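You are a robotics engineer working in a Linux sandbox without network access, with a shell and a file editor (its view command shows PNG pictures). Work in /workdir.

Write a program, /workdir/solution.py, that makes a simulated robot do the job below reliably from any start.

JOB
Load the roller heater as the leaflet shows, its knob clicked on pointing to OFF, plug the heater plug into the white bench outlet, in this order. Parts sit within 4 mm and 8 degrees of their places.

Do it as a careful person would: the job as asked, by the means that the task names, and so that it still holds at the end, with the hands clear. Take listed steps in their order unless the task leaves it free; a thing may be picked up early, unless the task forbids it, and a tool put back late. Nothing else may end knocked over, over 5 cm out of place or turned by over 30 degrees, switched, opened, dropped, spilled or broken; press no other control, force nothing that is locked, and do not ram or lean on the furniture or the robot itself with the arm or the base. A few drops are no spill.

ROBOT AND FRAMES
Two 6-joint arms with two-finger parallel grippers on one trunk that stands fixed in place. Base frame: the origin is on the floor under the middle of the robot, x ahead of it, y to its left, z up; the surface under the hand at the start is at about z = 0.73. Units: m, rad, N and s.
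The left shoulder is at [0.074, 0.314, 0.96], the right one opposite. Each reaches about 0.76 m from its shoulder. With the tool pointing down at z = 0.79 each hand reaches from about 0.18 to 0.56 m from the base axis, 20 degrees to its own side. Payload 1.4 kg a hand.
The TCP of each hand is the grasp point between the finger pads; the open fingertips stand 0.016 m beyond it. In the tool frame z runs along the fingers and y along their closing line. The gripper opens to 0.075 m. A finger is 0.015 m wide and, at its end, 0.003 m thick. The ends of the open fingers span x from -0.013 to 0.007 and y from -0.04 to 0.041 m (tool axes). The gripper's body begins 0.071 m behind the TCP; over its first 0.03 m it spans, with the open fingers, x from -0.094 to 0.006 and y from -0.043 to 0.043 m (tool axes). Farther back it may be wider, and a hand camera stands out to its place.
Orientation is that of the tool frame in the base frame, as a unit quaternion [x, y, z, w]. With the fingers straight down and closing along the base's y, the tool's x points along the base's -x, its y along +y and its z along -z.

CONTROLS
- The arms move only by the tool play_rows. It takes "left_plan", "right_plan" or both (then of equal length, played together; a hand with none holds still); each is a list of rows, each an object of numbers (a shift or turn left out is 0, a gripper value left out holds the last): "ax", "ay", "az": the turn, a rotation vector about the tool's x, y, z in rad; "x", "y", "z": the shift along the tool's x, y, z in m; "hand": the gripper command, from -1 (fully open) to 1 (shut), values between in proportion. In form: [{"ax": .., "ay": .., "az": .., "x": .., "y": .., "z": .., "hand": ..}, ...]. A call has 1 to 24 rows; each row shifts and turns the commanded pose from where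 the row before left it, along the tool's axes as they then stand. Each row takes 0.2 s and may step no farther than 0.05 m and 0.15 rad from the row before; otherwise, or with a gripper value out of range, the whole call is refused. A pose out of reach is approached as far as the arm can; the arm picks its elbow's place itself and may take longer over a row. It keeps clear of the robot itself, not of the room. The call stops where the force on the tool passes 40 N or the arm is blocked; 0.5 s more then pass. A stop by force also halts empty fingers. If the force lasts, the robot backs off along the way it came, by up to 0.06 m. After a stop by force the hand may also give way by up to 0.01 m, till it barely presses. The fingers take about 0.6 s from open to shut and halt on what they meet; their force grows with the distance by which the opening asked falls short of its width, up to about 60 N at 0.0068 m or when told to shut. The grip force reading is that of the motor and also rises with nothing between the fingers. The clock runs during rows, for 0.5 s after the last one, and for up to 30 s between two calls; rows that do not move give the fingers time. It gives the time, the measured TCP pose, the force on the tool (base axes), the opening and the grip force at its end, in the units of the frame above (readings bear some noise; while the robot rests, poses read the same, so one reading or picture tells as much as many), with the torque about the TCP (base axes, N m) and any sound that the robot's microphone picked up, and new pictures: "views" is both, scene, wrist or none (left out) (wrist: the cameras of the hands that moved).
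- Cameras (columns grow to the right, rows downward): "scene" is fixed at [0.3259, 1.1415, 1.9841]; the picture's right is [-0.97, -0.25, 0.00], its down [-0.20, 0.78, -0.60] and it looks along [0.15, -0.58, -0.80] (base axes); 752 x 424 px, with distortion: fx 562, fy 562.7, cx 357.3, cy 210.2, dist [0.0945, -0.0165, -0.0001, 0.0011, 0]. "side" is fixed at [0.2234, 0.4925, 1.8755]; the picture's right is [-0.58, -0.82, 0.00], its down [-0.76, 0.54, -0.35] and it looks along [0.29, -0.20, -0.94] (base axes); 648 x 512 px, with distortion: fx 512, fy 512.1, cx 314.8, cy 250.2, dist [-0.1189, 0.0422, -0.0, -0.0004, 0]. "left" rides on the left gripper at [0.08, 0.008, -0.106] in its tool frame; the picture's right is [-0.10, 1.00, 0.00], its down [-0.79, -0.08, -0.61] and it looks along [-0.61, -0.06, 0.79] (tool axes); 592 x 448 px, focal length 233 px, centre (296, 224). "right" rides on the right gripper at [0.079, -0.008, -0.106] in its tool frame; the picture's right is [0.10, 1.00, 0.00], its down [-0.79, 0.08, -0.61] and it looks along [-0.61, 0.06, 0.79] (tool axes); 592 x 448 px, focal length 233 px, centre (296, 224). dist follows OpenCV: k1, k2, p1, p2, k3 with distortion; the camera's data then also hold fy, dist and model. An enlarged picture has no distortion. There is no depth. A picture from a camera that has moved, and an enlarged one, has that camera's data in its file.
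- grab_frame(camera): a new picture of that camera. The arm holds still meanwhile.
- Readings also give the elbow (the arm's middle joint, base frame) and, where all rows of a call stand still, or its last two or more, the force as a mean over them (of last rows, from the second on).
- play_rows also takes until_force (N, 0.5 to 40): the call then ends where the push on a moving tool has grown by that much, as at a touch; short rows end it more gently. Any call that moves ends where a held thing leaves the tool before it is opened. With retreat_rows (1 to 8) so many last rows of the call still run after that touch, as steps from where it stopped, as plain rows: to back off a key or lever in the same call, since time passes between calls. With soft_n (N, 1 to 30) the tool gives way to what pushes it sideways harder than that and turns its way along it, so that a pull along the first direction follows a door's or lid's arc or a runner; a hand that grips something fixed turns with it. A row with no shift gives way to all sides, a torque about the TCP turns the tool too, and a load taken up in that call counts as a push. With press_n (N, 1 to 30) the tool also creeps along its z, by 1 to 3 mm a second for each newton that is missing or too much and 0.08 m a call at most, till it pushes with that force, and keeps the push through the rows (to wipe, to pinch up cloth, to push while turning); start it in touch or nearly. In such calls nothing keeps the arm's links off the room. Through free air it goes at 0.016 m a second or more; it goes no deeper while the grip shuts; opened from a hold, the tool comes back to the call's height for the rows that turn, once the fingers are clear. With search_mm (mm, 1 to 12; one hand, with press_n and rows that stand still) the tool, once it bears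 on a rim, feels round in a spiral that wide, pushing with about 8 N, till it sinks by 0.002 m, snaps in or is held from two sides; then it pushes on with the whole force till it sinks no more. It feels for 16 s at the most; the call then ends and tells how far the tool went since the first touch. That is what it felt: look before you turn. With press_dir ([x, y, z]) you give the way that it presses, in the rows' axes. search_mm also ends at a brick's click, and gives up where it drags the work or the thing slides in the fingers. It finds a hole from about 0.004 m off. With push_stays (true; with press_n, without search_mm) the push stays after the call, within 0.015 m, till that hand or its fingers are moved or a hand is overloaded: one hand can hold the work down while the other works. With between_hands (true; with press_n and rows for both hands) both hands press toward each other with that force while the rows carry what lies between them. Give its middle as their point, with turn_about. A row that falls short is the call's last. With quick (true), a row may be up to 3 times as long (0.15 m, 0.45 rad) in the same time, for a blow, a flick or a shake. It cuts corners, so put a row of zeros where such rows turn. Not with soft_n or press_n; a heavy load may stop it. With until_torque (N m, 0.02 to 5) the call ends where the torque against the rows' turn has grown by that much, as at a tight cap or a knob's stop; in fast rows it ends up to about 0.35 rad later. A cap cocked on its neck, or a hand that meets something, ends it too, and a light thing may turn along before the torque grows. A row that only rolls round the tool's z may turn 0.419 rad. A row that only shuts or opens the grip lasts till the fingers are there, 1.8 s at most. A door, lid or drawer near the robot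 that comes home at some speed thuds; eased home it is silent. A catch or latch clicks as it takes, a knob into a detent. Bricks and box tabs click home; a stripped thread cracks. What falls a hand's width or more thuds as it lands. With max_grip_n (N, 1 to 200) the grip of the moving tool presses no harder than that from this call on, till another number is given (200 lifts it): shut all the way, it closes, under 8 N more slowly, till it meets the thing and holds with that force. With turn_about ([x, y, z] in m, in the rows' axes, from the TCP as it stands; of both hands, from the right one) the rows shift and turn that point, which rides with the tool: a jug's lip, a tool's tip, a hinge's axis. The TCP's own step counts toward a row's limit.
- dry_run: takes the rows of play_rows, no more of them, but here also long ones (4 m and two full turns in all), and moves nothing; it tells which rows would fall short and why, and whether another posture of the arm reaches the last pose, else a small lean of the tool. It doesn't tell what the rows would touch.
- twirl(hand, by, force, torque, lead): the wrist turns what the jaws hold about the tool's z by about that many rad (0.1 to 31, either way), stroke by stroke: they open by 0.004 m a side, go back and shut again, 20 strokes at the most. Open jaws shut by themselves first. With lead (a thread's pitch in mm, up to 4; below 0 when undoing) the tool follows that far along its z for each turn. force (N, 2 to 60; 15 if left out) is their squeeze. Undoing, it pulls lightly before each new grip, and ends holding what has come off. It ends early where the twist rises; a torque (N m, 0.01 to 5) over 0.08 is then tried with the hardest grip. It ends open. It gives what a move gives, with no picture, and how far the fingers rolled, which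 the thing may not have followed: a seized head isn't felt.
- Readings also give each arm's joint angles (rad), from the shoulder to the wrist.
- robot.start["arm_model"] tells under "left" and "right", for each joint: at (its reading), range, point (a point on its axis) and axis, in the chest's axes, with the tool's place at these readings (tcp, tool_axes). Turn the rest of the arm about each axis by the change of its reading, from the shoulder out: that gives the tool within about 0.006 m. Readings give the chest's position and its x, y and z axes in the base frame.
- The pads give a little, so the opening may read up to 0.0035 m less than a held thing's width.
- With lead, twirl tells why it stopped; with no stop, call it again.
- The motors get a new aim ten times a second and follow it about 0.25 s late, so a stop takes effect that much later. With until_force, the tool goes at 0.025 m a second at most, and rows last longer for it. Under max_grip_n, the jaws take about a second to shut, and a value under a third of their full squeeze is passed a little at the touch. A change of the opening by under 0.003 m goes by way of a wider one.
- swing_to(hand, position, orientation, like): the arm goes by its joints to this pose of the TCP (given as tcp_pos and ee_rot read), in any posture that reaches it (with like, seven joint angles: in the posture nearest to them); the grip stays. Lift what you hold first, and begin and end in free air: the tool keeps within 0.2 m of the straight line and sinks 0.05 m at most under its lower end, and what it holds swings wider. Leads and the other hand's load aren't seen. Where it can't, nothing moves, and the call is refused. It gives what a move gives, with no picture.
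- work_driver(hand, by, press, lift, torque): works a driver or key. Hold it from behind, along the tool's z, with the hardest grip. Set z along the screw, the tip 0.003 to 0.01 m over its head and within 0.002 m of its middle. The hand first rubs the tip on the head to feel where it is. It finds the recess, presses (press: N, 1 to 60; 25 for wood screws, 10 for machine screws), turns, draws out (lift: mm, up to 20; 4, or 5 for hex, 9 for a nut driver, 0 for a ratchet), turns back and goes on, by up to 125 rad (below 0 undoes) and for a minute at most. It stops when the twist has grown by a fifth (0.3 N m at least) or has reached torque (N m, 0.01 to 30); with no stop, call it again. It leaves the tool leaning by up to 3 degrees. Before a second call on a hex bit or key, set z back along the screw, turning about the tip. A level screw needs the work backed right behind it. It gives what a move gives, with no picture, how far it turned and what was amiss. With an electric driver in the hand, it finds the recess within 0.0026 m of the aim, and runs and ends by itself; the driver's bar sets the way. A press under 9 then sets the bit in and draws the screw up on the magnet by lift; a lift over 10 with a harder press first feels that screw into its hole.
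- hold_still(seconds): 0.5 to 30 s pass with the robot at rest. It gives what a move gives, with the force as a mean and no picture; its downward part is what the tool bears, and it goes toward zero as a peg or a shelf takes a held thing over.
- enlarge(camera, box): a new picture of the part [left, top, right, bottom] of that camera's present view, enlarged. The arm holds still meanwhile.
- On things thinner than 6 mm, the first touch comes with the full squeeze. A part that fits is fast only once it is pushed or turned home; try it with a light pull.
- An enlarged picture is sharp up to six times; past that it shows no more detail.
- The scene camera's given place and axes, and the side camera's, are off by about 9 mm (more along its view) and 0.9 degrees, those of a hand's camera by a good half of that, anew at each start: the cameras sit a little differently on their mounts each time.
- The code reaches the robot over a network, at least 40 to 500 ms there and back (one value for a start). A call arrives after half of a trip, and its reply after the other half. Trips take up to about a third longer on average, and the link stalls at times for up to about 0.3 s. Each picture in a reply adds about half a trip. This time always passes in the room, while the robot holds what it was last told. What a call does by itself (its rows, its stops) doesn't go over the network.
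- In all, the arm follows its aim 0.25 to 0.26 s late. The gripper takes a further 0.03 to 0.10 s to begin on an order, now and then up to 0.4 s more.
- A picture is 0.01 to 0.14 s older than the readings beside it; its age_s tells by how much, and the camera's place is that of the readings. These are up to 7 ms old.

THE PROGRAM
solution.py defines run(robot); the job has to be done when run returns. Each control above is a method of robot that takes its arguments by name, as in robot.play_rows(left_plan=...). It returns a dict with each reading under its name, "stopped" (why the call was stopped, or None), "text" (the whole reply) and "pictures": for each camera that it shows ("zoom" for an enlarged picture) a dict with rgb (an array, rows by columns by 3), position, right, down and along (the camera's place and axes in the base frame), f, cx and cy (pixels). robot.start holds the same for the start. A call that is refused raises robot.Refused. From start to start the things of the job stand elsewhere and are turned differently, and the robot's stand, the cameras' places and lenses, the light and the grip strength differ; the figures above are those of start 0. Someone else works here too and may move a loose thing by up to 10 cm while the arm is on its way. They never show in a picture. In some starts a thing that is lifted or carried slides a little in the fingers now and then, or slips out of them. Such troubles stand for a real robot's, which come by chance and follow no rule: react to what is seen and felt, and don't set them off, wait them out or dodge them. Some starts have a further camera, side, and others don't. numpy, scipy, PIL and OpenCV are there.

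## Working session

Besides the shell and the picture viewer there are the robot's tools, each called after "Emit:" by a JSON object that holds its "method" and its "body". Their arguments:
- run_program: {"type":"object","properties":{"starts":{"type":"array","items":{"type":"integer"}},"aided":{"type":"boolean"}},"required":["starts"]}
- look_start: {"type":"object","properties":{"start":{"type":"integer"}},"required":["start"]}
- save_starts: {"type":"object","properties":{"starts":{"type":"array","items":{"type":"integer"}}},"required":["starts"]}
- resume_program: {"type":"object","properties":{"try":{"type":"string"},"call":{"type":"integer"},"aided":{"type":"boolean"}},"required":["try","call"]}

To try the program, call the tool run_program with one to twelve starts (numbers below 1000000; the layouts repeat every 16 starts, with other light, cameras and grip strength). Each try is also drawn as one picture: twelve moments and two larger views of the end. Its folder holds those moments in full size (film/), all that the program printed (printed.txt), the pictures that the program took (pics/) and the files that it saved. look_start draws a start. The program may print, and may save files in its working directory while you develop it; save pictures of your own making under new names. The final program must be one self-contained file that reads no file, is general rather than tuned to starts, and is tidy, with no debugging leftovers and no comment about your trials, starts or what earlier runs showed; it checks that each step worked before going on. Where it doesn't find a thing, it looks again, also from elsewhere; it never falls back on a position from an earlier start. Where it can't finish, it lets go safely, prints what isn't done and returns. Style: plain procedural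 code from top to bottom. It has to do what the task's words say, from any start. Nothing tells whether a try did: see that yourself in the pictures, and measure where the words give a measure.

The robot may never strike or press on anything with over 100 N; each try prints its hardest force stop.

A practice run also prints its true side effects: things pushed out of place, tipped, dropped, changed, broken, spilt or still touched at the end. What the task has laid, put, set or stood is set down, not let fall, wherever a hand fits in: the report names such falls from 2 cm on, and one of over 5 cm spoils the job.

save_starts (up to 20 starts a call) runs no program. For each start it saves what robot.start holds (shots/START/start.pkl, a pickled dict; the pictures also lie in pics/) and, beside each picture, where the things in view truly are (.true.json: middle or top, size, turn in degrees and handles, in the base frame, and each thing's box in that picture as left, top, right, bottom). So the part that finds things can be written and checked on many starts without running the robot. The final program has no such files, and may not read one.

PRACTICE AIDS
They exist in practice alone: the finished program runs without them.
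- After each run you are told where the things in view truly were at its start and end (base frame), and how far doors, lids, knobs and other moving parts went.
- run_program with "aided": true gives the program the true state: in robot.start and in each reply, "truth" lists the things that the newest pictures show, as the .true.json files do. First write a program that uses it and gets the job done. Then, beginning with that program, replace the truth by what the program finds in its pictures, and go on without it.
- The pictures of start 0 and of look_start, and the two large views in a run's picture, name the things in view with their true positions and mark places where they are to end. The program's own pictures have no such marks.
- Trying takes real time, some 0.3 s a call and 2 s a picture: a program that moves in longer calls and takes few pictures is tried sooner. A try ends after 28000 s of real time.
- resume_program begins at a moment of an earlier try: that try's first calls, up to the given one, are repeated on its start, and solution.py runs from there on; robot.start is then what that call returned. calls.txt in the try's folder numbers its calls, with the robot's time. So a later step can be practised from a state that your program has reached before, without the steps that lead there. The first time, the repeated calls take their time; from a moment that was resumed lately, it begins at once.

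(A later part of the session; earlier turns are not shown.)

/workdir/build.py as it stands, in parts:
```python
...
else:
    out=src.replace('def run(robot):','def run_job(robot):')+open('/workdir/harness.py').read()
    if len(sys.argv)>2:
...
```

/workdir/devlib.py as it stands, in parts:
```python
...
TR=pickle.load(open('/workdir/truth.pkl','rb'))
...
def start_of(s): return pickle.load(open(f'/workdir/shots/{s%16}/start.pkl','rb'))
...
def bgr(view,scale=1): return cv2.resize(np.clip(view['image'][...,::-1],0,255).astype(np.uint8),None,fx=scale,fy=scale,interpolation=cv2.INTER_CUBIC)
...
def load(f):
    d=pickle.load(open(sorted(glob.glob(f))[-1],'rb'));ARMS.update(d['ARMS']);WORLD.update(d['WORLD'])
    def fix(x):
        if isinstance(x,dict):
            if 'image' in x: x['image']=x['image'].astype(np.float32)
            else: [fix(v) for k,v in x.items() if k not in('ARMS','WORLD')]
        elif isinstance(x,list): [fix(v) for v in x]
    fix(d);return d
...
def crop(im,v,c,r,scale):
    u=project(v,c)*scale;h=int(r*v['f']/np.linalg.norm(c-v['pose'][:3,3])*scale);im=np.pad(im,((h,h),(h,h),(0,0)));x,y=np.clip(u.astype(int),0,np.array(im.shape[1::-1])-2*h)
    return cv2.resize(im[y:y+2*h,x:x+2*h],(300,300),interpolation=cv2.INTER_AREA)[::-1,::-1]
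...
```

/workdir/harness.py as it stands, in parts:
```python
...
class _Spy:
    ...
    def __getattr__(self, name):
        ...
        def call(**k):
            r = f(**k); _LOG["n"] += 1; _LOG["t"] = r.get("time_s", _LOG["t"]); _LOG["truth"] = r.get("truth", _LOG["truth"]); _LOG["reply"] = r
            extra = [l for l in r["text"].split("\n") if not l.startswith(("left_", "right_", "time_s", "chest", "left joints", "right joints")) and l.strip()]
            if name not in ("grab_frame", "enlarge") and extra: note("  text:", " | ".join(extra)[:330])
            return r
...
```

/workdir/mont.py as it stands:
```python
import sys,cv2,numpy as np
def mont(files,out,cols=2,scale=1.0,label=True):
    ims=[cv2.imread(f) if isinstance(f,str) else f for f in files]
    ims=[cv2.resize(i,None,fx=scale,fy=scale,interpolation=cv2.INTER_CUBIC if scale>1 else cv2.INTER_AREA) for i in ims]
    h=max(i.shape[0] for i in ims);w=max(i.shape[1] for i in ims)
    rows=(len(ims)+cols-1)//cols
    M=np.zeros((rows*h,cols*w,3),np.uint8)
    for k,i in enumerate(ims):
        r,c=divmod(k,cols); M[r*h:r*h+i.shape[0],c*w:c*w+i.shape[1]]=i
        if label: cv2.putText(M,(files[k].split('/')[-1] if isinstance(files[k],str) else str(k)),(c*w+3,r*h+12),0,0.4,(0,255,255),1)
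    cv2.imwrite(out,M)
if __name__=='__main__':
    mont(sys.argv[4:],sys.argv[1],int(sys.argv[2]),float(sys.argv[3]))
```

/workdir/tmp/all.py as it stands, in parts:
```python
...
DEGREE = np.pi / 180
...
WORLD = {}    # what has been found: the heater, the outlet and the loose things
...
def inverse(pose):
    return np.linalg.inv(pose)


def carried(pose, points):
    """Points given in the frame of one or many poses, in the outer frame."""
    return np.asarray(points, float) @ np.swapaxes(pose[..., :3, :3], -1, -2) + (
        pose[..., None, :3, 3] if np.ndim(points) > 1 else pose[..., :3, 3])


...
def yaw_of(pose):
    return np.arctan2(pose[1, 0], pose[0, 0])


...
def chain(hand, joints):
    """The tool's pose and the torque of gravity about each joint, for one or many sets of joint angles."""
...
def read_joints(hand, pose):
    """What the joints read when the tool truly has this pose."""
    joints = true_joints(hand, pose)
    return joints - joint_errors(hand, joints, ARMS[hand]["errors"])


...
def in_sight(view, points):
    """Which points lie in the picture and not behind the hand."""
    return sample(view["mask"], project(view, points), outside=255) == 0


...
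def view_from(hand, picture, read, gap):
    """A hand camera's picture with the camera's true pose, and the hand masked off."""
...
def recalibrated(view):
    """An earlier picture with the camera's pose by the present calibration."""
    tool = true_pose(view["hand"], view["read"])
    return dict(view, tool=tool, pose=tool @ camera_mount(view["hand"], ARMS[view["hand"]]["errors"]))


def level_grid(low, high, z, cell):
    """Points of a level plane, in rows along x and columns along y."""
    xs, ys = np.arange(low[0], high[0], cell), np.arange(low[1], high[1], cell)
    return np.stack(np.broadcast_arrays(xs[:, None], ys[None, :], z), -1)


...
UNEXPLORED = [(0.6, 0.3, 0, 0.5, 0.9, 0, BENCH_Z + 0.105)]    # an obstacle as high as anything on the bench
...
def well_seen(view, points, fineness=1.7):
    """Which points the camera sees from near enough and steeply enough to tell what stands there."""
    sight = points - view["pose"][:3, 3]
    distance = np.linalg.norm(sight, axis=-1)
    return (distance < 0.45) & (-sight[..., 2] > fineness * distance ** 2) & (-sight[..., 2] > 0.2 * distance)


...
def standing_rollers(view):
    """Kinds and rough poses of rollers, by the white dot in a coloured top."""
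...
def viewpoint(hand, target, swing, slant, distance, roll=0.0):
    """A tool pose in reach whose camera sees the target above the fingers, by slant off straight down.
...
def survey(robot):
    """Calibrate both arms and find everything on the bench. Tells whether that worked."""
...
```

```bash
cd /workdir; cat src/70_jobs.py src/80_plug.py src/90_run.py; cat ex/p2.py; cat devlib.py
```

```text
# ---------------------------------------------------------------- loading the heater

RELAY_COST = 1.5


def free_spots(thing, hand, resting):
    """Poses in which a thing rests so on the bench with room round it, those handiest for this hand first."""
    kind = thing["kind"]
    near = (0.42, 0.3) if hand == "left" else (0.42, 0.05)
    turns = (np.arange(-90, 90, 15) if kind == "cover" else [0] if upright(resting) and kind != "knob"
             else np.arange(0, 360, 45))
    x, y, turn = combinations(np.arange(-0.2, -0.03, 0.02), np.arange(-0.42, 0.37, 0.02), turns)
    places = WORLD["heater"] @ tool_pose(np.c_[x, y, 0 * x], turn * DEGREE, np.pi)
    blocks = [(*found[:6], 2.0) for found in obstacles(but=thing)]
    room = clearance(shifted(places @ resting, UP), points_of(kind), blocks)
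    order = np.argsort(np.linalg.norm(places[:, :2, 3] - near, axis=1) - 8 * room)
    spots = []
    for place in places[order[room[order] > 0.015]]:
        if len(spots) < 6 * len(turns) and all(np.linalg.norm(place - spot) > 0.05 for spot in spots):
            spots.append(place)
    return [place @ resting for place in spots]


def onward_rating(thing, spot, goal):
    """How well a thing can be taken on from a spot; one that lies there has to be stood up first."""
    if thing["kind"] == "plug":
        return best_grasp("right", thing, spot)["rating"]
    standing = pose_at((*middle_of(dict(thing, pose=spot))[:2], BENCH_Z))
    return best_grasp("left", thing, spot, goal if upright(spot) else standing)["rating"]


def best_relay(thing, goal):
    """The rating, hand and spot for moving a thing to where it can be taken on to its goal."""
    best, start = (-np.inf, None, None), thing["pose"]
    tables = {hand: takings(hand, thing, start, all_grasps(thing["kind"], start)) for hand in ARMS}
    for resting in resting_poses(thing["kind"])[:1 if upright(start) else 2]:
        for hand, table in tables.items():
            for spot in free_spots(thing, hand, resting) if len(table["rating"]) else []:
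                score = best_of(hand, thing, table, spot)["rating"]
                if score > best[0] + 0.3:
                    best = max(best, (min(score, onward_rating(thing, spot, goal)), hand, spot), key=lambda option: option[0])
                if best[0] > min(table["rating"].max() - 1, -2):
                    break
        if best[0] > -8:
            break
    return best


def relay(robot, thing, goal, direct=-np.inf):
    """Move a thing to a handier spot, if that beats this rating of the direct way. Tells whether that was tried."""
    score, hand, spot = best_relay(thing, goal)
    note("relay", score, hand, None if spot is None else (spot[:3, 3], spot[:3, 2]))  #DBG
    if score - RELAY_COST <= direct:
        return False
    if take(robot, hand, thing, spot) and not set_down(robot, hand, spot):
        put_away(robot, hand)
    return True


def put_away(robot, hand):
    """Set down whatever the hand holds on a free spot. Tells whether the hand is empty."""
    thing, tries = ARMS[hand]["load"], 3
    for resting in [] if thing is None else resting_poses(thing["kind"]):
        for spot in free_spots(thing, hand, resting):
            if tries and tool_for(hand, spot) is not None:
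                tries -= 1
                set_down(robot, hand, spot)
    return ARMS[hand]["load"] is None


def hands_free_and_found(robot, kind):
    """Empty the hands and look again for what has been lost. Tells whether a thing of this kind is at hand."""
    if not all([put_away(robot, hand) for hand in ARMS]):
        return False
    if WORLD["lost"] is not None or not things_of(kind, "loose"):
        search(robot)
    return bool(things_of(kind, "loose"))


def fetch_from_behind(robot):
    """Bring forward the rollers that would be hard to reach over the loaded heater."""
    loaded = [block(WORLD["heater"], PLATE_X - 0.01, PLATE_Y - 0.008, 0, BENCH_Z + SEAT_Z["large"] + ROUND["large"][1])]
    for thing in [thing for kind in ROWS for thing in things_of(kind, "loose")]:
        if carried(inverse(WORLD["heater"]), thing["pose"][:3, 3])[0] > 0:
            WORLD["unexplored"] = loaded
            score = max(best_grasp(hand, thing, thing["pose"])["rating"] for hand in ARMS)
            WORLD["unexplored"] = []
            note("behind", thing["kind"], thing["pose"][:3, 3], score)  #DBG
            if score < -2 and hands_free_and_found(robot, thing["kind"]):
                relay(robot, thing, WORLD["heater"] @ pose_at((ROWS[thing["kind"]]["x"], 0, SEAT_Z[thing["kind"]])))


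def load_part(robot, kind, x, y):
    """Bring a thing of this kind to its seat on the heater. Tells whether that worked."""
    seat = pose_at((x, y, SEAT_Z[kind]))
    goal = WORLD["heater"] @ seat
    for _ in range(9):
        if not hands_free_and_found(robot, kind):
            return False
        loose = sorted(things_of(kind, "loose"), key=lambda thing: np.linalg.norm(middle_of(thing)[:2] - (0.4, 0.3)))
        loose = [thing for thing in loose if np.linalg.norm((thing["pose"] - goal)[:2, 3]) < 0.02] or loose
        score, thing = -np.inf, loose[0]
        for candidate in loose:
            score, thing = max((score, thing), (best_grasp("left", candidate, candidate["pose"], goal)["rating"], candidate),
                               key=lambda option: option[0])
            if score > -2:
                break
        note("load_part", kind, score)  #DBG
        if score < -2.5 and relay(robot, thing, goal, score):
            continue
        if take(robot, "left", thing, goal) and put_on_heater(robot, "left", seat):
            return True
    return False


# ---------------------------------------------------------------- plugging in
# The plug lies with its pins toward the robot, and no grasp that reaches it there can also reach the outlet.
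# So one hand lifts it by the pins' end and passes it to the other, which holds it by the cord's end.

def backed(tool, distance):
    return shifted(tool, -distance * tool[..., :3, 2])


def plugging_grasp(hand, offset):
    """The best grasp for plugging in that leaves room for a hand that holds the plug so, and its width."""
    sideways = abs(offset[1, 1]) > 0.7
    heading, pitch = combinations((90, 270) if sideways else (0, 180), np.arange(38, 56, 2))
    table = grasp_table((0, 0, 0.0188), heading, pitch, 0, 0.0065, 2 * PLUG[0 if sideways else 1], np.abs(pitch - 42) / 20)
    rated = ratings_at(hand, ARMS[other(hand)]["load"], things_of("outlet")[0]["pose"], table["tool"], table["gap"])[1]
    k = (rated[:, 0] - table["dislike"]).argmax()
    return (table["tool"][k], table["width"][k]) if np.isfinite(rated[k, 0]) else (None, None)


def meeting_pose(giver, offset, grasp):
    """A pose of the plug in the air at which both hands are at ease, or None."""
    x, y, z = combinations((0.47, 0.52), (-0.08, -0.03, 0.02, 0.07), (0.9, 0.95))
    turns = tool_pose((0, 0, 0), *(angle * DEGREE for angle in combinations(
        np.arange(-90, 91, 10), np.arange(30, 101, 10), np.arange(-110, 111, 10))))
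    poses = np.concatenate([shifted(turns, place) for place in np.c_[x, y, z]]) @ offset
    room = np.ones(len(poses))
    for hand, tool in ((other(giver), grasp), (giver, inverse(offset))):
        for distance in (0, 0.08):
            room = np.minimum(room, joint_room(hand, backed(poses @ tool, distance)))
            poses, room = poses[room > 0.03], room[room > 0.03]
            if not len(room):
                return None
        clear = clearance(poses @ tool, hand_points(hand, 0.045), obstacles())
        room = np.minimum(room, 20 * (clear - 0.015))
    note("meeting", room.max(), poses[room.argmax()][:3, 3], poses[room.argmax()][:3, 2])  #DBG
    return poses[room.argmax()] if room.max() > 0 else None


def reach_for_plug(robot, taker, plug, grasp):
    """Bring the open fingers round the plug in the other hand, by sight. Tells whether they are there."""
    giver, pose = other(taker), plug["pose"]
    for distance in (0.05, 0.028):
        if not move(robot, taker, backed(pose @ grasp, distance), 0.08):
            return False
        view = look(robot, taker, carried(pose, (0, 0, 0.005)), 0.04)
        mask_hand(view, tool_of(giver), ARMS[giver]["gap"])
        pose, share = fit_thing(view, "plug", pose, [0.004] * 3 + [0.02] * 3, 0.005, plug, enough=0.6)
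        dump("over", view=view, pose=pose, kind="plug")  #DBG
        note("over", share, change_to(pose, plug["pose"]) * 1e3)  #DBG
        if share < 0.35 or ARMS[giver]["load"] is None:
            return False
    return settle(robot, taker, pose @ grasp, 0.002, 2, -(pose @ grasp)[:3, 2])


def hand_over(robot, giver):
    """Pass the plug to the other hand."""
    plug, taker = ARMS[giver]["load"], other(giver)
    grasp, width = plugging_grasp(taker, plug["offset"])
    pose = None if grasp is None else meeting_pose(giver, plug["offset"], grasp)
    if pose is None or not (travel(robot, giver, pose @ inverse(plug["offset"]), speed=0.15) and look_at_load(robot, giver, 0.04)
                            and travel(robot, taker, backed(plug["pose"] @ grasp, 0.08), width + 0.02)):
        return
    leaving = taker
    if reach_for_plug(robot, taker, plug, grasp) and abs(grip(robot, taker, GRIP_FORCE) - width + 0.0005) < 0.003:
        if ARMS[giver]["load"] is plug:
            ARMS[giver]["load"], ARMS[taker]["load"], leaving = None, plug, giver
            plug.update(offset=inverse(grasp), width=ARMS[taker]["gap"])
    note("taken", leaving, ARMS[taker]["gap"] * 1e3, ARMS[giver]["force"], ARMS[taker]["force"])  #DBG
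    set_gap(robot, leaving, width + 0.02)
    move(robot, leaving, backed(tool_of(leaving), 0.08))
    park(robot, leaving)


def outlet_in(view):
    """The outlet's pose as this picture shows it, or None."""
    outlet = things_of("outlet")[0]
    pose, share = fit_thing(view, "outlet", outlet["pose"], [0.003] * 3 + [0.005, 0.005, 0.02], 0.004, enough=0.6)
    dump("outlet", view=view, pose=pose, kind="outlet")  #DBG
    note("outlet", share, change_to(pose, outlet["pose"]) * 1e3)  #DBG
    return pose if share > 0.4 else None


def push_home(robot, hand):
    """Feel the held plug into the outlet, press it home and let go of it."""
    plug, outlet = ARMS[hand]["load"], things_of("outlet")[0]["pose"]
    grip(robot, hand, 200)
    if not travel(robot, hand, shifted(outlet @ inverse(plug["offset"]), 0.045 * UP), speed=0.15):
        return
    view = look_at_load(robot, hand, 0.066, outlet[:3, 3] + 0.033 * UP)
    seen = None if view is None else outlet_in(view)
    if seen is None:
        return
    tool = seen @ inverse(plug["offset"])
    if not (settle(robot, hand, shifted(tool, (PIN_LENGTH + 0.005) * UP)) and click_in(robot, hand, tool, 30)):
        move(robot, hand, shifted(tool, 0.045 * UP))
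    elif ARMS[hand]["load"] is plug:
        plug.update(pose=outlet, state="placed")
        ARMS[hand]["load"] = None
        set_gap(robot, hand, plug["width"] + 0.016)
        move(robot, hand, backed(tool_of(hand), 0.07), 0.08)


def plugged_in(robot, hand):
    """Look from low down whether the plug's body sits on the face of the outlet."""
    middle = things_of("outlet")[0]["pose"][:3, 3]
    for swing in (None, 0, -20):
        view = look(robot, hand, middle, 0.07) if swing is None else look_from(robot, hand, middle, swing, 60, 0.2, 0, 0.07)
        outlet = None if view is None else outlet_in(view)
        if outlet is not None:
            pose, share = fit_or_seek(view, plug_body_edges, outlet, [0.0005, 0.0005, 0.005, 0.03, 0.03, 0.03], 0.003, (), enough=0.6)
            dump("plugged", view=view, pose=pose, kind="plug")  #DBG
            note("plugged", share, change_to(pose, outlet) * 1e3)  #DBG
            if share > 0.5 and np.linalg.norm((pose - outlet)[:3, 3]) < 0.003:
                return True
    return False


def plug_in(robot):
    """Put the plug into the outlet. Tells whether that worked."""
    for _ in range(12):
        if ARMS["left"]["load"] is not None:
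            push_home(robot, "left")
        elif ARMS["right"]["load"] is not None:
            hand_over(robot, "right")
        elif things_of("plug", "placed"):
            if plugged_in(robot, "left"):
                return True
            forget(things_of("plug")[0])
        elif not hands_free_and_found(robot, "plug"):
            return False
        else:
            plug = things_of("plug")[0]
            if np.isfinite(best_grasp("right", plug, plug["pose"])["rating"]) or not relay(robot, plug, None):
                take(robot, "right", plug)
        dump("state")  #DBG
    return False


# ---------------------------------------------------------------- the job

def work(robot):
    """Do the steps in their order. Gives the names of those that are left undone."""
    parts = PEGS + [("knob", *SHAFT), ("pot", *WELL), ("cover", 0, 0)]
    if not survey(robot):
        return parts
    fetch_from_behind(robot)
    for k, (kind, x, y) in enumerate(parts):
        if not load_part(robot, kind, x, y):
            return parts[k:]
        dump("state")  #DBG
    return [] if plug_in(robot) else ["plug"]


def run(robot):
    begin(robot.start)
    note("undone", work(robot))  #DBG
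    for hand in ARMS:
        put_away(robot, hand)
        park(robot, hand)
def experiment(robot):
    begin(robot.start)
    note("survey", survey(robot), missing())
    fetch_from_behind(robot);dump("state")
    for part in [("knob", *SHAFT), ("pot", *WELL), ("cover", 0, 0)]:
        note("PART",part[0],load_part(robot,*part));dump("state")
    note("PLUG",plug_in(robot))
    for hand in ARMS:
        put_away(robot, hand);park(robot, hand)
import glob,pickle,json,sys,time
def _load():
    s=''.join(open(f).read() for f in sorted(glob.glob('/workdir/src/*.py')))
    open('/workdir/tmp/all.py','w').write(s)
    return compile(s,'/workdir/tmp/all.py','exec')
exec(_load())
from mont import mont
np.set_printoptions(precision=3,suppress=True,linewidth=200)
TR=pickle.load(open('/workdir/truth.pkl','rb'))
VERB=True
def note(*a):
    if VERB: print(*[round(x,4) if isinstance(x,float) else x for x in a])
def dump(*a,**k): pass
def loadlog(d): return pickle.load(open(d+'/log.pkl','rb'))
def start_of(s): return pickle.load(open(f'/workdir/shots/{s%16}/start.pkl','rb'))
def read_of(r,h): return pose_at(r[h+"_tcp_pos"],Rotation.from_quat(r[h+"_ee_rot"]).as_rotvec())
def bgr(view,scale=1): return cv2.resize(np.clip(view['image'][...,::-1],0,255).astype(np.uint8),None,fx=scale,fy=scale,interpolation=cv2.INTER_CUBIC)
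def draw(view,model,pose,scale=2,img=None,col=(0,255,0),posts=()):
    im=bgr(view,scale) if img is None else img
    E,u,n=edges_in(view,model,pose,posts)
    for a,b in zip(u,n[:,::-1]*[-1,1]):
        a=(a+.5)*scale-.5
        cv2.line(im,tuple(((a-b*1.5)*16).astype(int)),tuple(((a+b*1.5)*16).astype(int)),col,1,cv2.LINE_AA,4)
    return im
def load(f):
    d=pickle.load(open(sorted(glob.glob(f))[-1],'rb'));ARMS.update(d['ARMS']);WORLD.update(d['WORLD'])
    def fix(x):
        if isinstance(x,dict):
            if 'image' in x: x['image']=x['image'].astype(np.float32)
            else: [fix(v) for k,v in x.items() if k not in('ARMS','WORLD')]
        elif isinstance(x,list): [fix(v) for v in x]
    fix(d);return d
def truth(s,name): return [t for t in TR[s%16] if name in t['name']]
def sub(f,a,b):
    f='/workdir/src/'+f if '/' not in f else f
    s=open(f).read();assert s.count(a)==1,(f,a,s.count(a));open(f,'w').write(s.replace(a,b))
def shape_fit(groups,make,H,names,reaches=(8,6,4,3,2,2),sig=.003,faint=2.):
    """groups: dicts view,pose,spread ; make(H)->model whose row count doesn't depend on small changes of H"""
    H=dict(H)
    for g in groups: g.setdefault('start',g['pose'])
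    for reach in reaches:
        M=make(H);Ms=[make({**H,k:H[k]+1e-6}) for k in names];As=np.eye(len(names))/sig**2;bs=np.zeros(len(names))
        for g in groups:
            v=g['view'];pose,g['share'],A=fit_edges([v],M,g['pose'],g['spread'],(reach,),g.get('posts',()),faint=faint);g['pose']=pose
            if g['share']<.15: continue
            eye=carried(inverse(pose),v['pose'][:3,3]);E=M(eye);rows,u,n=edges_in(v,M,pose,g.get('posts',()))
            keys={tuple(r):i for i,r in enumerate(E)};idx=[keys[tuple(r)] for r in rows]
            off,st=nearest_edges(v,u,n,rows[:,9],reach);X=carried(pose,rows[:,:3])
            G=np.stack([((project(v,X+1e-5*e)-u)*n).sum(1)/1e-5 for e in np.eye(3)],1)
            Js=[]
            for m in Ms:
                E2=m(eye);Js.append((G*((E2[idx,:3]-rows[:,:3])@pose[:3,:3].T)).sum(1)/1e-6 if len(E2)==len(E) else np.zeros(len(rows)))
            Js=np.stack(Js,1);Js[np.abs(Js)>5e4]=0;J=np.hstack([G,np.cross(X-pose[:3,3],G),Js]);s=max(.5,reach/3)
            w=np.clip((st-faint)/(3*faint),0,1)/(1+(off/s)**2)**2/(2*s)**2
            A=J.T@(J*w[:,None]);b=J.T@(w*off);P=np.diag(1/np.array(g['spread'])**2);A[:6,:6]+=P;b[:6]-=P@change_to(pose,g['start'])
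            K=np.linalg.solve(A[:6,:6],A[:6,6:]);As+=A[6:,6:]-A[6:,:6]@K;bs+=b[6:]-K.T@b[:6]
        for k,x in zip(names,np.linalg.solve(As,bs)): H[k]+=x
    print(np.round([g['share'] for g in groups],2),{k:round(float(H[k])*1e3,2) for k in names})
    return H
def closeups(name):
    for s in (2,9,12,15):
        d=load(f'runs/009_start{s}/d*close.pkl')
        for v in d['close'][name]:
            if v: yield s,v
def crop(im,v,c,r,scale):
    u=project(v,c)*scale;h=int(r*v['f']/np.linalg.norm(c-v['pose'][:3,3])*scale);im=np.pad(im,((h,h),(h,h),(0,0)));x,y=np.clip(u.astype(int),0,np.array(im.shape[1::-1])-2*h)
    return cv2.resize(im[y:y+2*h,x:x+2*h],(300,300),interpolation=cv2.INTER_AREA)[::-1,::-1]
def layout(s):
    begin(start_of(s));WORLD.update(pickle.load(open('/workdir/tmp/lay.pkl','rb'))[s])
```

```bash
cd /workdir; python - <<'E'
s=open('harness.py').read()
s=s.replace('''and l.strip()]''','''and l.strip() and "stops so far" not in l]''')
open('harness.py','w').write(s)
E
for s in 8 0 14; do echo == $s; grep -v "stops so far" runs/018_start$s/log.txt | grep -A14 "felt" | cut -c1-330 | head -44; done
```

```text
== 8
 203.6 #95 c53 felt [ 0.04 -0.04 -0.76  2.98 -3.02  0.58] [ 1.  -1.2  0.8]
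 206.6 #96 c53   text: heard: snap
 206.6 #96 c53 resync left None False [-8.6  0.9 20.6]
 206.6 #96 c53 pressed [ 0.68  0.03 -4.76  5.   -1.43 -4.3 ] [-8.6  0.9 20.6]
 207.6 #97 c53 pull 0.004 [ 0.74  0.31 -4.48  6.27 -2.97 -4.98] [-6.8  1.  18.3]
 208.6 #98 c53 pull 0.008 [ 0.77  0.3  -4.28  6.25 -2.97 -5.45] [-7.   1.3 17.1]
 209.6 #99 c53 pull 0.012 [ 0.97  0.23 -3.58  6.26 -2.95 -5.37] [-2.8 -0.5 16.1]
 214.0 #101 c53 resync left None False [-4.5  0.2 17.1]
 214.0 #101 c53 again [  0.87   0.25  -4.28   6.64  -1.87 -13.33] [-4.5  0.2 17.1]
 216.4 #103 c53 resync left None True [-2.5  0.9  0.2]
 217.6 #105 c53 heater 0.988 [ 0.91 -0.09 -0.1  -0.37 -1.    1.39]
 217.6 #105 c53 sits 0.6786 [ 0.29  0.6  -0.39  4.17 -6.97  7.35]
 217.6 #105 c53 PART knob True
 217.6 #105 c55 load_part pot -0.7728
 217.6 #105 c56 approach left pot [450.5  452.91 729.44] -0.7728 45.9445
--
 401.9 #198 c68 felt [ 1.56 -1.35 -0.53  4.14 29.11 -7.93] [-2.9  0.9 10.9]
 401.9 #198 c68 Traceback (most recent call last):
  File "solution.py", line 2039, in run
    try: experiment(_Spy(robot))
         ~~~~~~~~~~^^^^^^^^^^^^^
  File "solution.py", line 2033, in experiment
    note("PLUG",plug_in(robot))
                ~~~~~~~^^^^^^^
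  File "solution.py", line 1965, in plug_in
    push_home(robot, "left")
    ~~~~~~~~~^^^^^^^^^^^^^^^
  File "solution.py", line 1937, in push_home
    if not (settle(robot, hand, shifted(tool, (PIN_LENGTH + 0.005) * UP)) and click_in(robot, hand, tool, 30)):
                                                                              ~~~~~~~~^^^^^^^^^^^^^^^^^^^^^^^
  File "solution.py", line 1674, in click_in
== 0
 230.2 #97 c40 felt [-0.07 -0.29 -0.35 -3.99 -4.6  -0.45] [ 0.8 -0.6 -3.2]
 231.5 #98 c40 pull 0.004 [-0.07 -0.29 -0.45 -3.99 -4.6  -0.45] [ 1.8 -0.7 -0.6]
 233.0 #99 c40 pull 0.008 [ 0.   -0.3  -0.36 -3.97 -4.59 -0.7 ] [ 2.3 -0.4 -3. ]
 234.3 #100 c40 pull 0.012 [-0.01 -0.53 -0.22 -4.52 -1.89 -1.09] [ 1.7  0.  -5.6]
 239.8 #102 c40 resync left None False [-2.6  1.4 12.8]
 239.8 #102 c40 again [ -0.44  -0.25  -1.27  -6.75 -12.26   1.26] [-2.6  1.4 12.8]
 241.0 #103 c40 resync left stopped in row 1 (left hand): the force on the tool passed its limit at 40 N (the readings are from after the stop); the commanded pose is now the measured one False [ 1.3  0.3 -0.2]
 244.4 #106 c40 heater 0.8261 [-1.04 -2.01 -1.3   3.24 -0.32 -1.  ]
 244.4 #106 c40 sits 0.9118 [  0.25  -0.65  -0.99  -1.23   1.22 -19.42]
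 244.4 #106 c40 PART knob True
 244.4 #106 c41 load_part pot -0.6884
 244.4 #106 c41 approach left pot [528.93 670.48 729.95] -0.6884 46.0072
 253.6 #108 c41 renew [  4.39  -0.71  -0.01  -2.75 -12.71  -5.34]
 254.8 #109 c41 renewed [ 1.86 -1.52 -2.21 -1.91 -0.81 -8.31]
 256.4 #111 c42 hover 0.8421 [ 1.24  1.91 -2.05]
--
 500.4 #215 c55 felt [ -1.97   1.71   1.67   9.53 -17.98 -26.4 ] [-2.1  1.6  8.4]
 500.4 #215 c55 Traceback (most recent call last):
  File "solution.py", line 2039, in run
    try: experiment(_Spy(robot))
         ~~~~~~~~~~^^^^^^^^^^^^^
  File "solution.py", line 2033, in experiment
    note("PLUG",plug_in(robot))
                ~~~~~~~^^^^^^^
  File "solution.py", line 1965, in plug_in
    push_home(robot, "left")
    ~~~~~~~~~^^^^^^^^^^^^^^^
  File "solution.py", line 1937, in push_home
    if not (settle(robot, hand, shifted(tool, (PIN_LENGTH + 0.005) * UP)) and click_in(robot, hand, tool, 30)):
                                                                              ~~~~~~~~^^^^^^^^^^^^^^^^^^^^^^^
  File "solution.py", line 1674, in click_in
== 14
 249.0 #115 c43 felt [-0.45 -0.99  0.42 -6.34 23.9   1.36] [ 0.7 -1.2 -4.2]
 250.3 #116 c43 pull 0.004 [-0.35 -0.79  0.31 -8.78 23.45 -0.21] [-0.4  0.2 -0.4]
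 251.5 #117 c43 pull 0.008 [-0.27 -0.37  0.52 -6.07 23.66  0.75] [-0.4  0.4 -2.4]
 252.7 #118 c44 pull 0.012 [-0.35 -0.37  0.62 -6.29 23.46 -0.96] [-0.7  0.2 -4.9]
 257.5 #120 c44 resync left None False [-0.3  1.4 10.9]
 257.5 #120 c44 again [-0.17 -0.55 -1.47 -7.61 21.94  0.21] [-0.3  1.4 10.9]
 260.6 #122 c44 resync left None True [0.4 0.3 0.3]
 262.1 #124 c44 heater 0.8592 [ 0.04 -0.69  1.33  3.13  0.2  -0.67]
 262.1 #124 c44 sits 0.875 [  0.13  -0.47  -0.56  -4.35   0.92 -14.77]
 262.1 #124 c44 PART knob True
 262.1 #124 c45 load_part pot -0.7318
 262.1 #124 c46 approach left pot [461.4  363.18 729.14] -0.7318 45.9713
 271.8 #126 c46 renew [ 1.79 -2.76 11.04 -2.25 -7.02 -5.65]
 272.8 #127 c46 renewed [ 1.39 -1.76  1.74 -3.2  -5.24 -3.76]
 274.2 #129 c47 hover 0.75 [ 0.52 -0.48  0.6 ]
--
 477.2 #220 c57 felt [ -0.78  -0.91   3.1   10.11 -15.56   9.68] [-1.6  1.1  8.4]
 477.2 #220 c57 Traceback (most recent call last):
  File "solution.py", line 2039, in run
    try: experiment(_Spy(robot))
         ~~~~~~~~~~^^^^^^^^^^^^^
  File "solution.py", line 2033, in experiment
    note("PLUG",plug_in(robot))
                ~~~~~~~^^^^^^^
  File "solution.py", line 1965, in plug_in
    push_home(robot, "left")
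    ~~~~~~~~~^^^^^^^^^^^^^^^
  File "solution.py", line 1937, in push_home
    if not (settle(robot, hand, shifted(tool, (PIN_LENGTH + 0.005) * UP)) and click_in(robot, hand, tool, 30)):
                                                                              ~~~~~~~~^^^^^^^^^^^^^^^^^^^^^^^
  File "solution.py", line 1674, in click_in
```

```bash
cd /workdir; grep -v "stops so far" runs/018_start14/log.txt | grep -n -i "behind\|survey\|search\|relay" | head -20; ls runs/018_start14 | head -40; python - <<'E'
from devlib import *
d=load('runs/018_start14/d*world.pkl')
H=WORLD['heater'];print(H[:3,3],yaw_of(H)/DEGREE)
for t in WORLD['things']: print(t['kind'],t['pose'][:3,3],round(t['quality'],2),t['missed'],carried(inverse(H),t['pose'][:3,3])[:2])
for t in TR[14]: print(t['name'],np.round(t.get('middle',t.get('top')),3))
E
```

```text
15: 157.4 #82 c35 search ['medium'] left (0.38, 0.08) 25
16: 186.1 #86 c36 search ['medium'] left (0.7, 0.1) 25
17: 191.9 #89 c37 search ['medium'] left (0.72, 0.3) 25
18: 197.1 #92 c38 search ['medium'] left (0.38, 0.33) 25
19: 202.7 #95 c39 search ['medium'] left (0.44, 0.62) 25
20: 209.0 #98 c40 search ['medium'] left (0.64, 0.68) 25
21: 214.0 #101 c41 survey True []
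22: 214.0 #101 c42 behind small [ 0.59 -0.29  0.73] -0.0322
66: 302.3 #145 c51 relay -2.0638 left (array([0.43, 0.44, 0.73]), array([-0., -0.,  1.]))
calls.txt
d0082_survey.pkl
d0086_search.pkl
d0089_search.pkl
d0092_search.pkl
d0095_search.pkl
d0098_search.pkl
d0101_search.pkl
d0101_state.pkl
d0101_world.pkl
d0104_hover.pkl
d0112_load.pkl
d0124_sits.pkl
d0124_state.pkl
d0129_hover.pkl
d0135_load.pkl
d0145_sits.pkl
d0145_state.pkl
d0148_hover.pkl
d0155_load.pkl
d0164_hover.pkl
d0170_load.pkl
d0180_sits.pkl
d0180_state.pkl
d0184_hover.pkl
d0187_hover.pkl
d0191_state.pkl
d0195_load.pkl
d0199_over.pkl
d0202_over.pkl
d0210_state.pkl
d0215_load.pkl
d0215_outlet.pkl
film
film.png
log.txt
pics
printed.txt
solution.py
[0.597 0.243 0.729] -11.038761695377838
outlet [ 0.617 -0.068  0.767] 1.52 1 [ 0.079 -0.301]
pot [0.461 0.363 0.729] 1.38 1 [-0.157  0.092]
large [0.443 0.25  0.73 ] 2.07 1 [-0.153 -0.022]
small [0.495 0.059 0.73 ] 1.94 1 [-0.065 -0.2  ]
small [0.403 0.161 0.729] 2.25 1 [-0.175 -0.117]
cover [0.611 0.562 0.729] 1.79 3 [-0.048  0.316]
knob [0.445 0.471 0.73 ] 1.45 0 [-0.194  0.195]
large [0.4   0.065 0.729] 1.73 1 [-0.16  -0.212]
small [ 0.385 -0.114  0.73 ] 1.66 1 [-0.14 -0.39]
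medium [ 0.317 -0.17   0.73 ] 1.55 1 [-0.197 -0.458]
medium [ 0.363 -0.065  0.73 ] 1.55 1 [-0.171 -0.347]
large [ 0.445 -0.088  0.73 ] 1.65 1 [-0.086 -0.353]
plug [ 0.583 -0.182  0.744] 1.31 0 [ 0.068 -0.419]
small [ 0.594 -0.295  0.731] 1.56 0 [ 0.099 -0.528]
small [ 0.392 -0.211  0.73 ] 1.09 0 [-0.114 -0.484]
medium [ 0.385 -0.285  0.73 ] 1.5 0 [-0.107 -0.559]
large [ 0.478 -0.176  0.73 ] 1.71 0 [-0.037 -0.434]
medium [0.656 0.597 0.744] 1.12 0 [-0.01   0.359]Traceback (most recent call last):
  File "<stdin>", line 5, in <module>
    return _wrapfunc(a, 'round', decimals=decimals, out=out)
    return _wrapit(obj, method, *args, **kwds)
    result = getattr(arr, method)(*args, **kwds)
TypeError: unsupported operand type(s) for *: 'NoneType' and 'float'
```

```bash
cd /workdir; python - <<'E'
from devlib import *
for t in TR[14]: print(t)
d=load('runs/018_start14/d*survey.pkl')
ims=[]
views=[recalibrated(v) for v in d['views'] if v]
for f in ('0089','0092'):
    views.append(load('runs/018_start14/d%s_search.pkl'%f)['view'])
P=np.array([.781,.141,.79])
for v in views:
    if in_sight(v,P):
        dist=np.linalg.norm(P-v['pose'][:3,3])
        print(v['hand'],round(dist,3),round((v['pose'][2,3]-P[2]),3),well_seen(v,P),[(k,p[:2,3]) for k,p in standing_rollers(v) if np.linalg.norm(p[:2,3]-P[:2])<.05])
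        ims.append(crop(bgr(v,2),v,P,.08,2))
cv2.imwrite('tmp/a.png',mont(ims,5))
E
```

```text
{'name': 'large heated roller', 'centre': [0.449, -0.087, 0.761], 'size': [0.038, 0.036, 0.062], 'yaw': -82.0, 'tilt': 0, 'foot_top_z': [0.73, 0.792], 'box': [6, 230, 54, 264]}
{'name': 'large heated roller', 'centre': [0.399, 0.068, 0.761], 'size': [0.038, 0.036, 0.062], 'yaw': -102.0, 'tilt': 0, 'foot_top_z': [0.73, 0.792], 'box': [64, 202, 108, 237]}
{'name': 'large heated roller', 'centre': [0.441, 0.253, 0.761], 'size': [0.038, 0.036, 0.062], 'yaw': -166.0, 'tilt': 0, 'foot_top_z': [0.73, 0.792], 'box': [175, 209, 205, 242]}
{'name': 'large heated roller', 'centre': [0.481, -0.173, 0.761], 'size': [0.038, 0.036, 0.062], 'yaw': -21.0, 'tilt': 0, 'foot_top_z': [0.73, 0.792], 'box': [0, 246, 19, 279]}
{'name': 'medium heated roller', 'centre': [0.388, -0.284, 0.761], 'size': [0.03, 0.029, 0.062], 'yaw': 45.0, 'tilt': 0, 'foot_top_z': [0.73, 0.792]}
{'name': 'medium heated roller', 'centre': [0.363, -0.062, 0.761], 'size': [0.03, 0.029, 0.062], 'yaw': 136.0, 'tilt': 0, 'foot_top_z': [0.73, 0.792], 'box': [0, 196, 31, 228]}
{'name': 'medium heated roller', 'centre': [0.32, -0.17, 0.761], 'size': [0.03, 0.029, 0.062], 'yaw': -4.0, 'tilt': 0, 'foot_top_z': [0.73, 0.792]}
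{'name': 'medium heated roller', 'centre': [0.781, 0.141, 0.761], 'size': [0.03, 0.029, 0.062], 'yaw': 104.0, 'tilt': 0, 'foot_top_z': [0.73, 0.792]}
{'name': 'small heated roller', 'centre': [0.395, -0.209, 0.761], 'size': [0.024, 0.023, 0.062], 'yaw': 153.0, 'tilt': 0, 'foot_top_z': [0.73, 0.792]}
{'name': 'small heated roller', 'centre': [0.495, 0.062, 0.761], 'size': [0.024, 0.023, 0.062], 'yaw': -77.0, 'tilt': 0, 'foot_top_z': [0.73, 0.792], 'box': [100, 241, 123, 269]}
{'name': 'small heated roller', 'centre': [0.598, -0.291, 0.761], 'size': [0.024, 0.023, 0.062], 'yaw': 57.0, 'tilt': 0, 'foot_top_z': [0.73, 0.792], 'box': [0, 286, 19, 307]}
{'name': 'small heated roller', 'centre': [0.388, -0.113, 0.761], 'size': [0.024, 0.023, 0.062], 'yaw': -109.0, 'tilt': 0, 'foot_top_z': [0.73, 0.792]}
{'name': 'small heated roller', 'centre': [0.402, 0.164, 0.761], 'size': [0.024, 0.023, 0.062], 'yaw': -126.0, 'tilt': 0, 'foot_top_z': [0.73, 0.792], 'box': [122, 201, 151, 229]}
{'name': 'roller pin pot', 'centre': [0.457, 0.365, 0.752], 'size': [0.04, 0.04, 0.044], 'yaw': 82.0, 'tilt': 0, 'foot_top_z': [0.73, 0.774], 'box': [240, 209, 259, 236]}
{'name': 'clear roller cover', 'centre': [0.605, 0.566, 0.779], 'size': [0.23, 0.168, 0.098], 'yaw': -127.0, 'tilt': 0, 'foot_top_z': [0.73, 0.828], 'box': [287, 213, 375, 309]}
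{'name': 'heat knob', 'centre': [0.44, 0.474, 0.739], 'size': [0.03, 0.03, 0.018], 'yaw': 53.0, 'tilt': 0, 'foot_top_z': [0.73, 0.748], 'box': [292, 197, 307, 214]}
left 0.356 0.195 False []
left 0.453 0.151 False []
left 0.35 0.174 False []
left 0.438 0.135 False []
left 0.384 0.193 False []
left 0.542 0.322 False []
left 0.481 0.108 False []
left 0.437 0.273 False []
left 0.367 0.207 False []
left 0.549 0.288 False []
right 0.494 0.249 False []
right 0.422 0.12 False []
right 0.551 0.213 False []
right 0.496 0.116 False []
right 0.511 0.239 False []
right 0.541 0.238 False []
right 0.627 0.282 False []
left 0.355 0.166 False []
left 0.366 0.223 False []Traceback (most recent call last):
  File "<stdin>", line 14, in <module>
  File "/workdir/mont.py", line 11, in mont
    cv2.imwrite(out,M)
    ~~~~~~~~~~~^^^^^^^
cv2.error: OpenCV(4.12.0) :-1: error: (-5:Bad argument) in function 'imwrite'
> Overload resolution failed:
>  - Expected 'filename' to be a str or path-like object
>  - Expected 'filename' to be a str or path-like object
```

```bash
cd /workdir; cat mont.py; cat > t21.py <<'E'
from devlib import *
ims=[]
g=level_grid((.2,-.42),(.9,.85),.792,.004)
for s in (14,4,8,0):
    d=load(f'runs/018_start{s}/d*survey.pkl')
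    n=sum((well_seen(v,g)&in_sight(v,g)).astype(int) for v in [recalibrated(v) for v in d['views'] if v])
    im=cv2.applyColorMap(np.clip(n*50,0,255).astype(np.uint8),cv2.COLORMAP_VIRIDIS);im=cv2.resize(im,None,fx=2,fy=2,interpolation=0)
    for L in range(16):
        for t in TR[L]:
            c=t['centre'];cv2.circle(im,(int((c[1]+.42)/.002),int((c[0]-.2)/.002)),2,(0,0,255) if 'heated' in t['name'] else (255,255,255),-1)
    ims.append(im[::-1,::-1])
cv2.imwrite('tmp/a.png',np.vstack([np.hstack(ims[:2]),np.hstack(ims[2:])]))
E
python t21.py
```

```text
import sys,cv2,numpy as np
def mont(files,out,cols=2,scale=1.0,label=True):
    ims=[cv2.imread(f) if isinstance(f,str) else f for f in files]
    ims=[cv2.resize(i,None,fx=scale,fy=scale,interpolation=cv2.INTER_CUBIC if scale>1 else cv2.INTER_AREA) for i in ims]
    h=max(i.shape[0] for i in ims);w=max(i.shape[1] for i in ims)
    rows=(len(ims)+cols-1)//cols
    M=np.zeros((rows*h,cols*w,3),np.uint8)
    for k,i in enumerate(ims):
        r,c=divmod(k,cols); M[r*h:r*h+i.shape[0],c*w:c*w+i.shape[1]]=i
        if label: cv2.putText(M,(files[k].split('/')[-1] if isinstance(files[k],str) else str(k)),(c*w+3,r*h+12),0,0.4,(0,255,255),1)
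    cv2.imwrite(out,M)
if __name__=='__main__':
    mont(sys.argv[4:],sys.argv[1],int(sys.argv[2]),float(sys.argv[3]))
```

View /workdir/tmp/a.png

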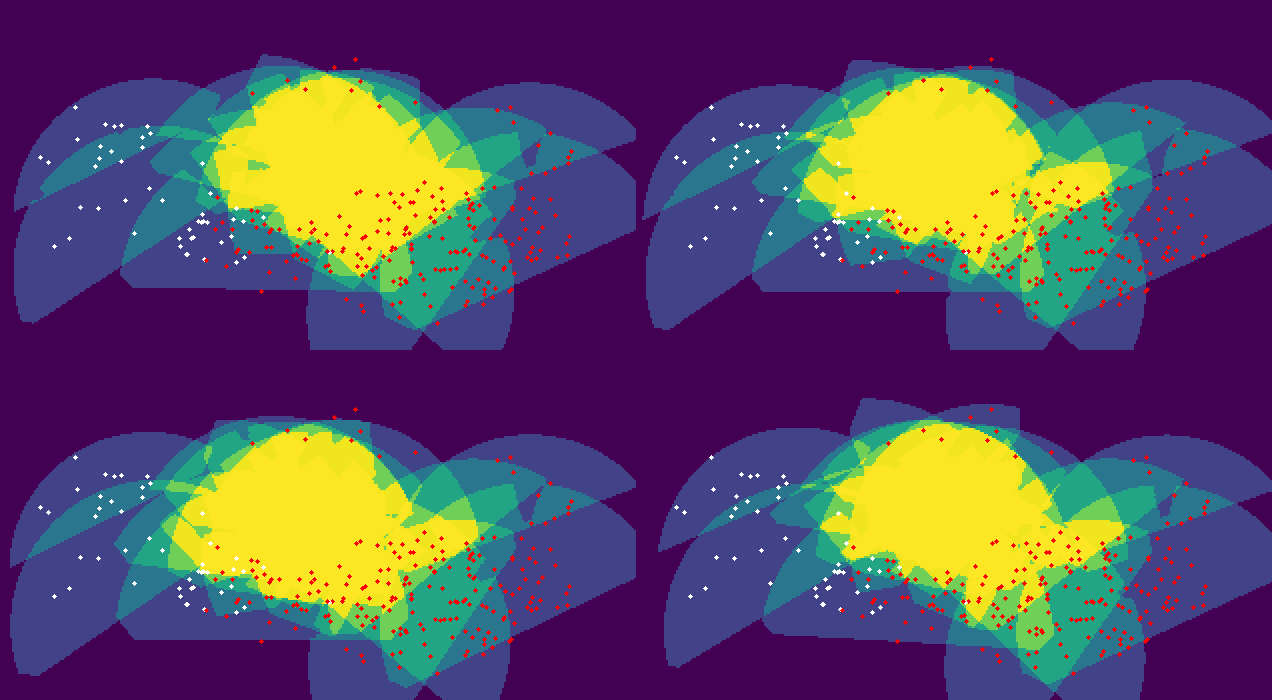

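```bash
cd /workdir; cat > t22.py <<'E'
from devlib import *
LOOKS={"left": [(0.66, 0.7, 45,.28), (0.46, 0.62, 15,.33), (0.34, 0.36, 8,.3), (0.76, 0.32, 50,.25), (0.74, 0.08, 50,.25),(0.38, 0.08, 10,.33)],
 "right": [(0.33, 0.02, 10,.33), (0.62, -0.02, 38,.28), (0.66, -0.22, 40,.28), (0.42, -0.22, 8,.33)]}
ims=[]
g=level_grid((.2,-.42),(.9,.85),.792,.004)
for s in (14,0):
    d=load(f'runs/018_start{s}/d*survey.pkl');WORLD['things']=[];WORLD['unexplored']=UNEXPLORED
    vs=[]
    for h in LOOKS:
        for x,y,sl,di in LOOKS[h]:
            p=viewpoint(h,np.array((x,y,.76)),0,sl*DEGREE,di)
            if p is None: print('none',h,x,y);continue
            pic=start_of(s)['pictures'][h]
            vs.append(view_from(h,pic,chain(h,read_joints(h,p))[0],.075));print(h,x,y,vs[-1]['pose'][:3,3],np.arccos(-p[2,2])/DEGREE)
    for extra in (0,1):
        n=sum((well_seen(v,g)&in_sight(v,g)).astype(int) for v in vs+extra*[recalibrated(v) for v in d['views'][:9] if v])
        im=cv2.applyColorMap(np.clip(n*50,0,255).astype(np.uint8),cv2.COLORMAP_VIRIDIS);im=cv2.resize(im,None,fx=2,fy=2,interpolation=0)
        for L in range(16):
            for t in TR[L]:
                c=t['centre'];cv2.circle(im,(int((c[1]+.42)/.002),int((c[0]-.2)/.002)),2,(0,0,255) if 'heated' in t['name'] else (255,255,255),-1)
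        ims.append(im[::-1,::-1])
cv2.imwrite('tmp/a.png',np.vstack([np.hstack(ims[:2]),np.hstack(ims[2:])]))
E
python t22.py
```

```text
left 0.66 0.7 [0.47  0.569 0.966] 42.99999999999999
left 0.46 0.62 [0.348 0.526 1.055] 21.000000000000053
left 0.34 0.36 [0.304 0.349 1.056] 6.000000000000147
left 0.76 0.32 [0.527 0.31  0.961] 31.999999999999986
left 0.74 0.08 [0.517 0.149 0.961] 36.0
left 0.38 0.08 [0.298 0.132 1.074] 12.000000000000016
right 0.33 0.02 [ 0.266 -0.056  1.065] 12.000000000000016
right 0.62 -0.02 [ 0.454 -0.103  0.997] 27.999999999999982
right 0.66 -0.22 [ 0.486 -0.243  0.967] 21.999999999999996
right 0.42 -0.22 [ 0.355 -0.235  1.074] 6.000000000000147
left 0.66 0.7 [0.463 0.566 0.965] 42.99999999999999
left 0.46 0.62 [0.341 0.522 1.057] 21.000000000000053
left 0.34 0.36 [0.297 0.349 1.061] 2.0000000000001297
left 0.76 0.32 [0.518 0.311 0.962] 31.999999999999986
left 0.74 0.08 [0.509 0.153 0.961] 36.0
left 0.38 0.08 [0.292 0.138 1.077] 12.000000000000016
right 0.33 0.02 [ 0.264 -0.06   1.069] 12.000000000000016
right 0.62 -0.02 [ 0.45  -0.107  1.   ] 27.999999999999982
right 0.66 -0.22 [ 0.481 -0.245  0.97 ] 21.999999999999996
right 0.42 -0.22 [ 0.351 -0.237  1.078] 6.000000000000147
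```

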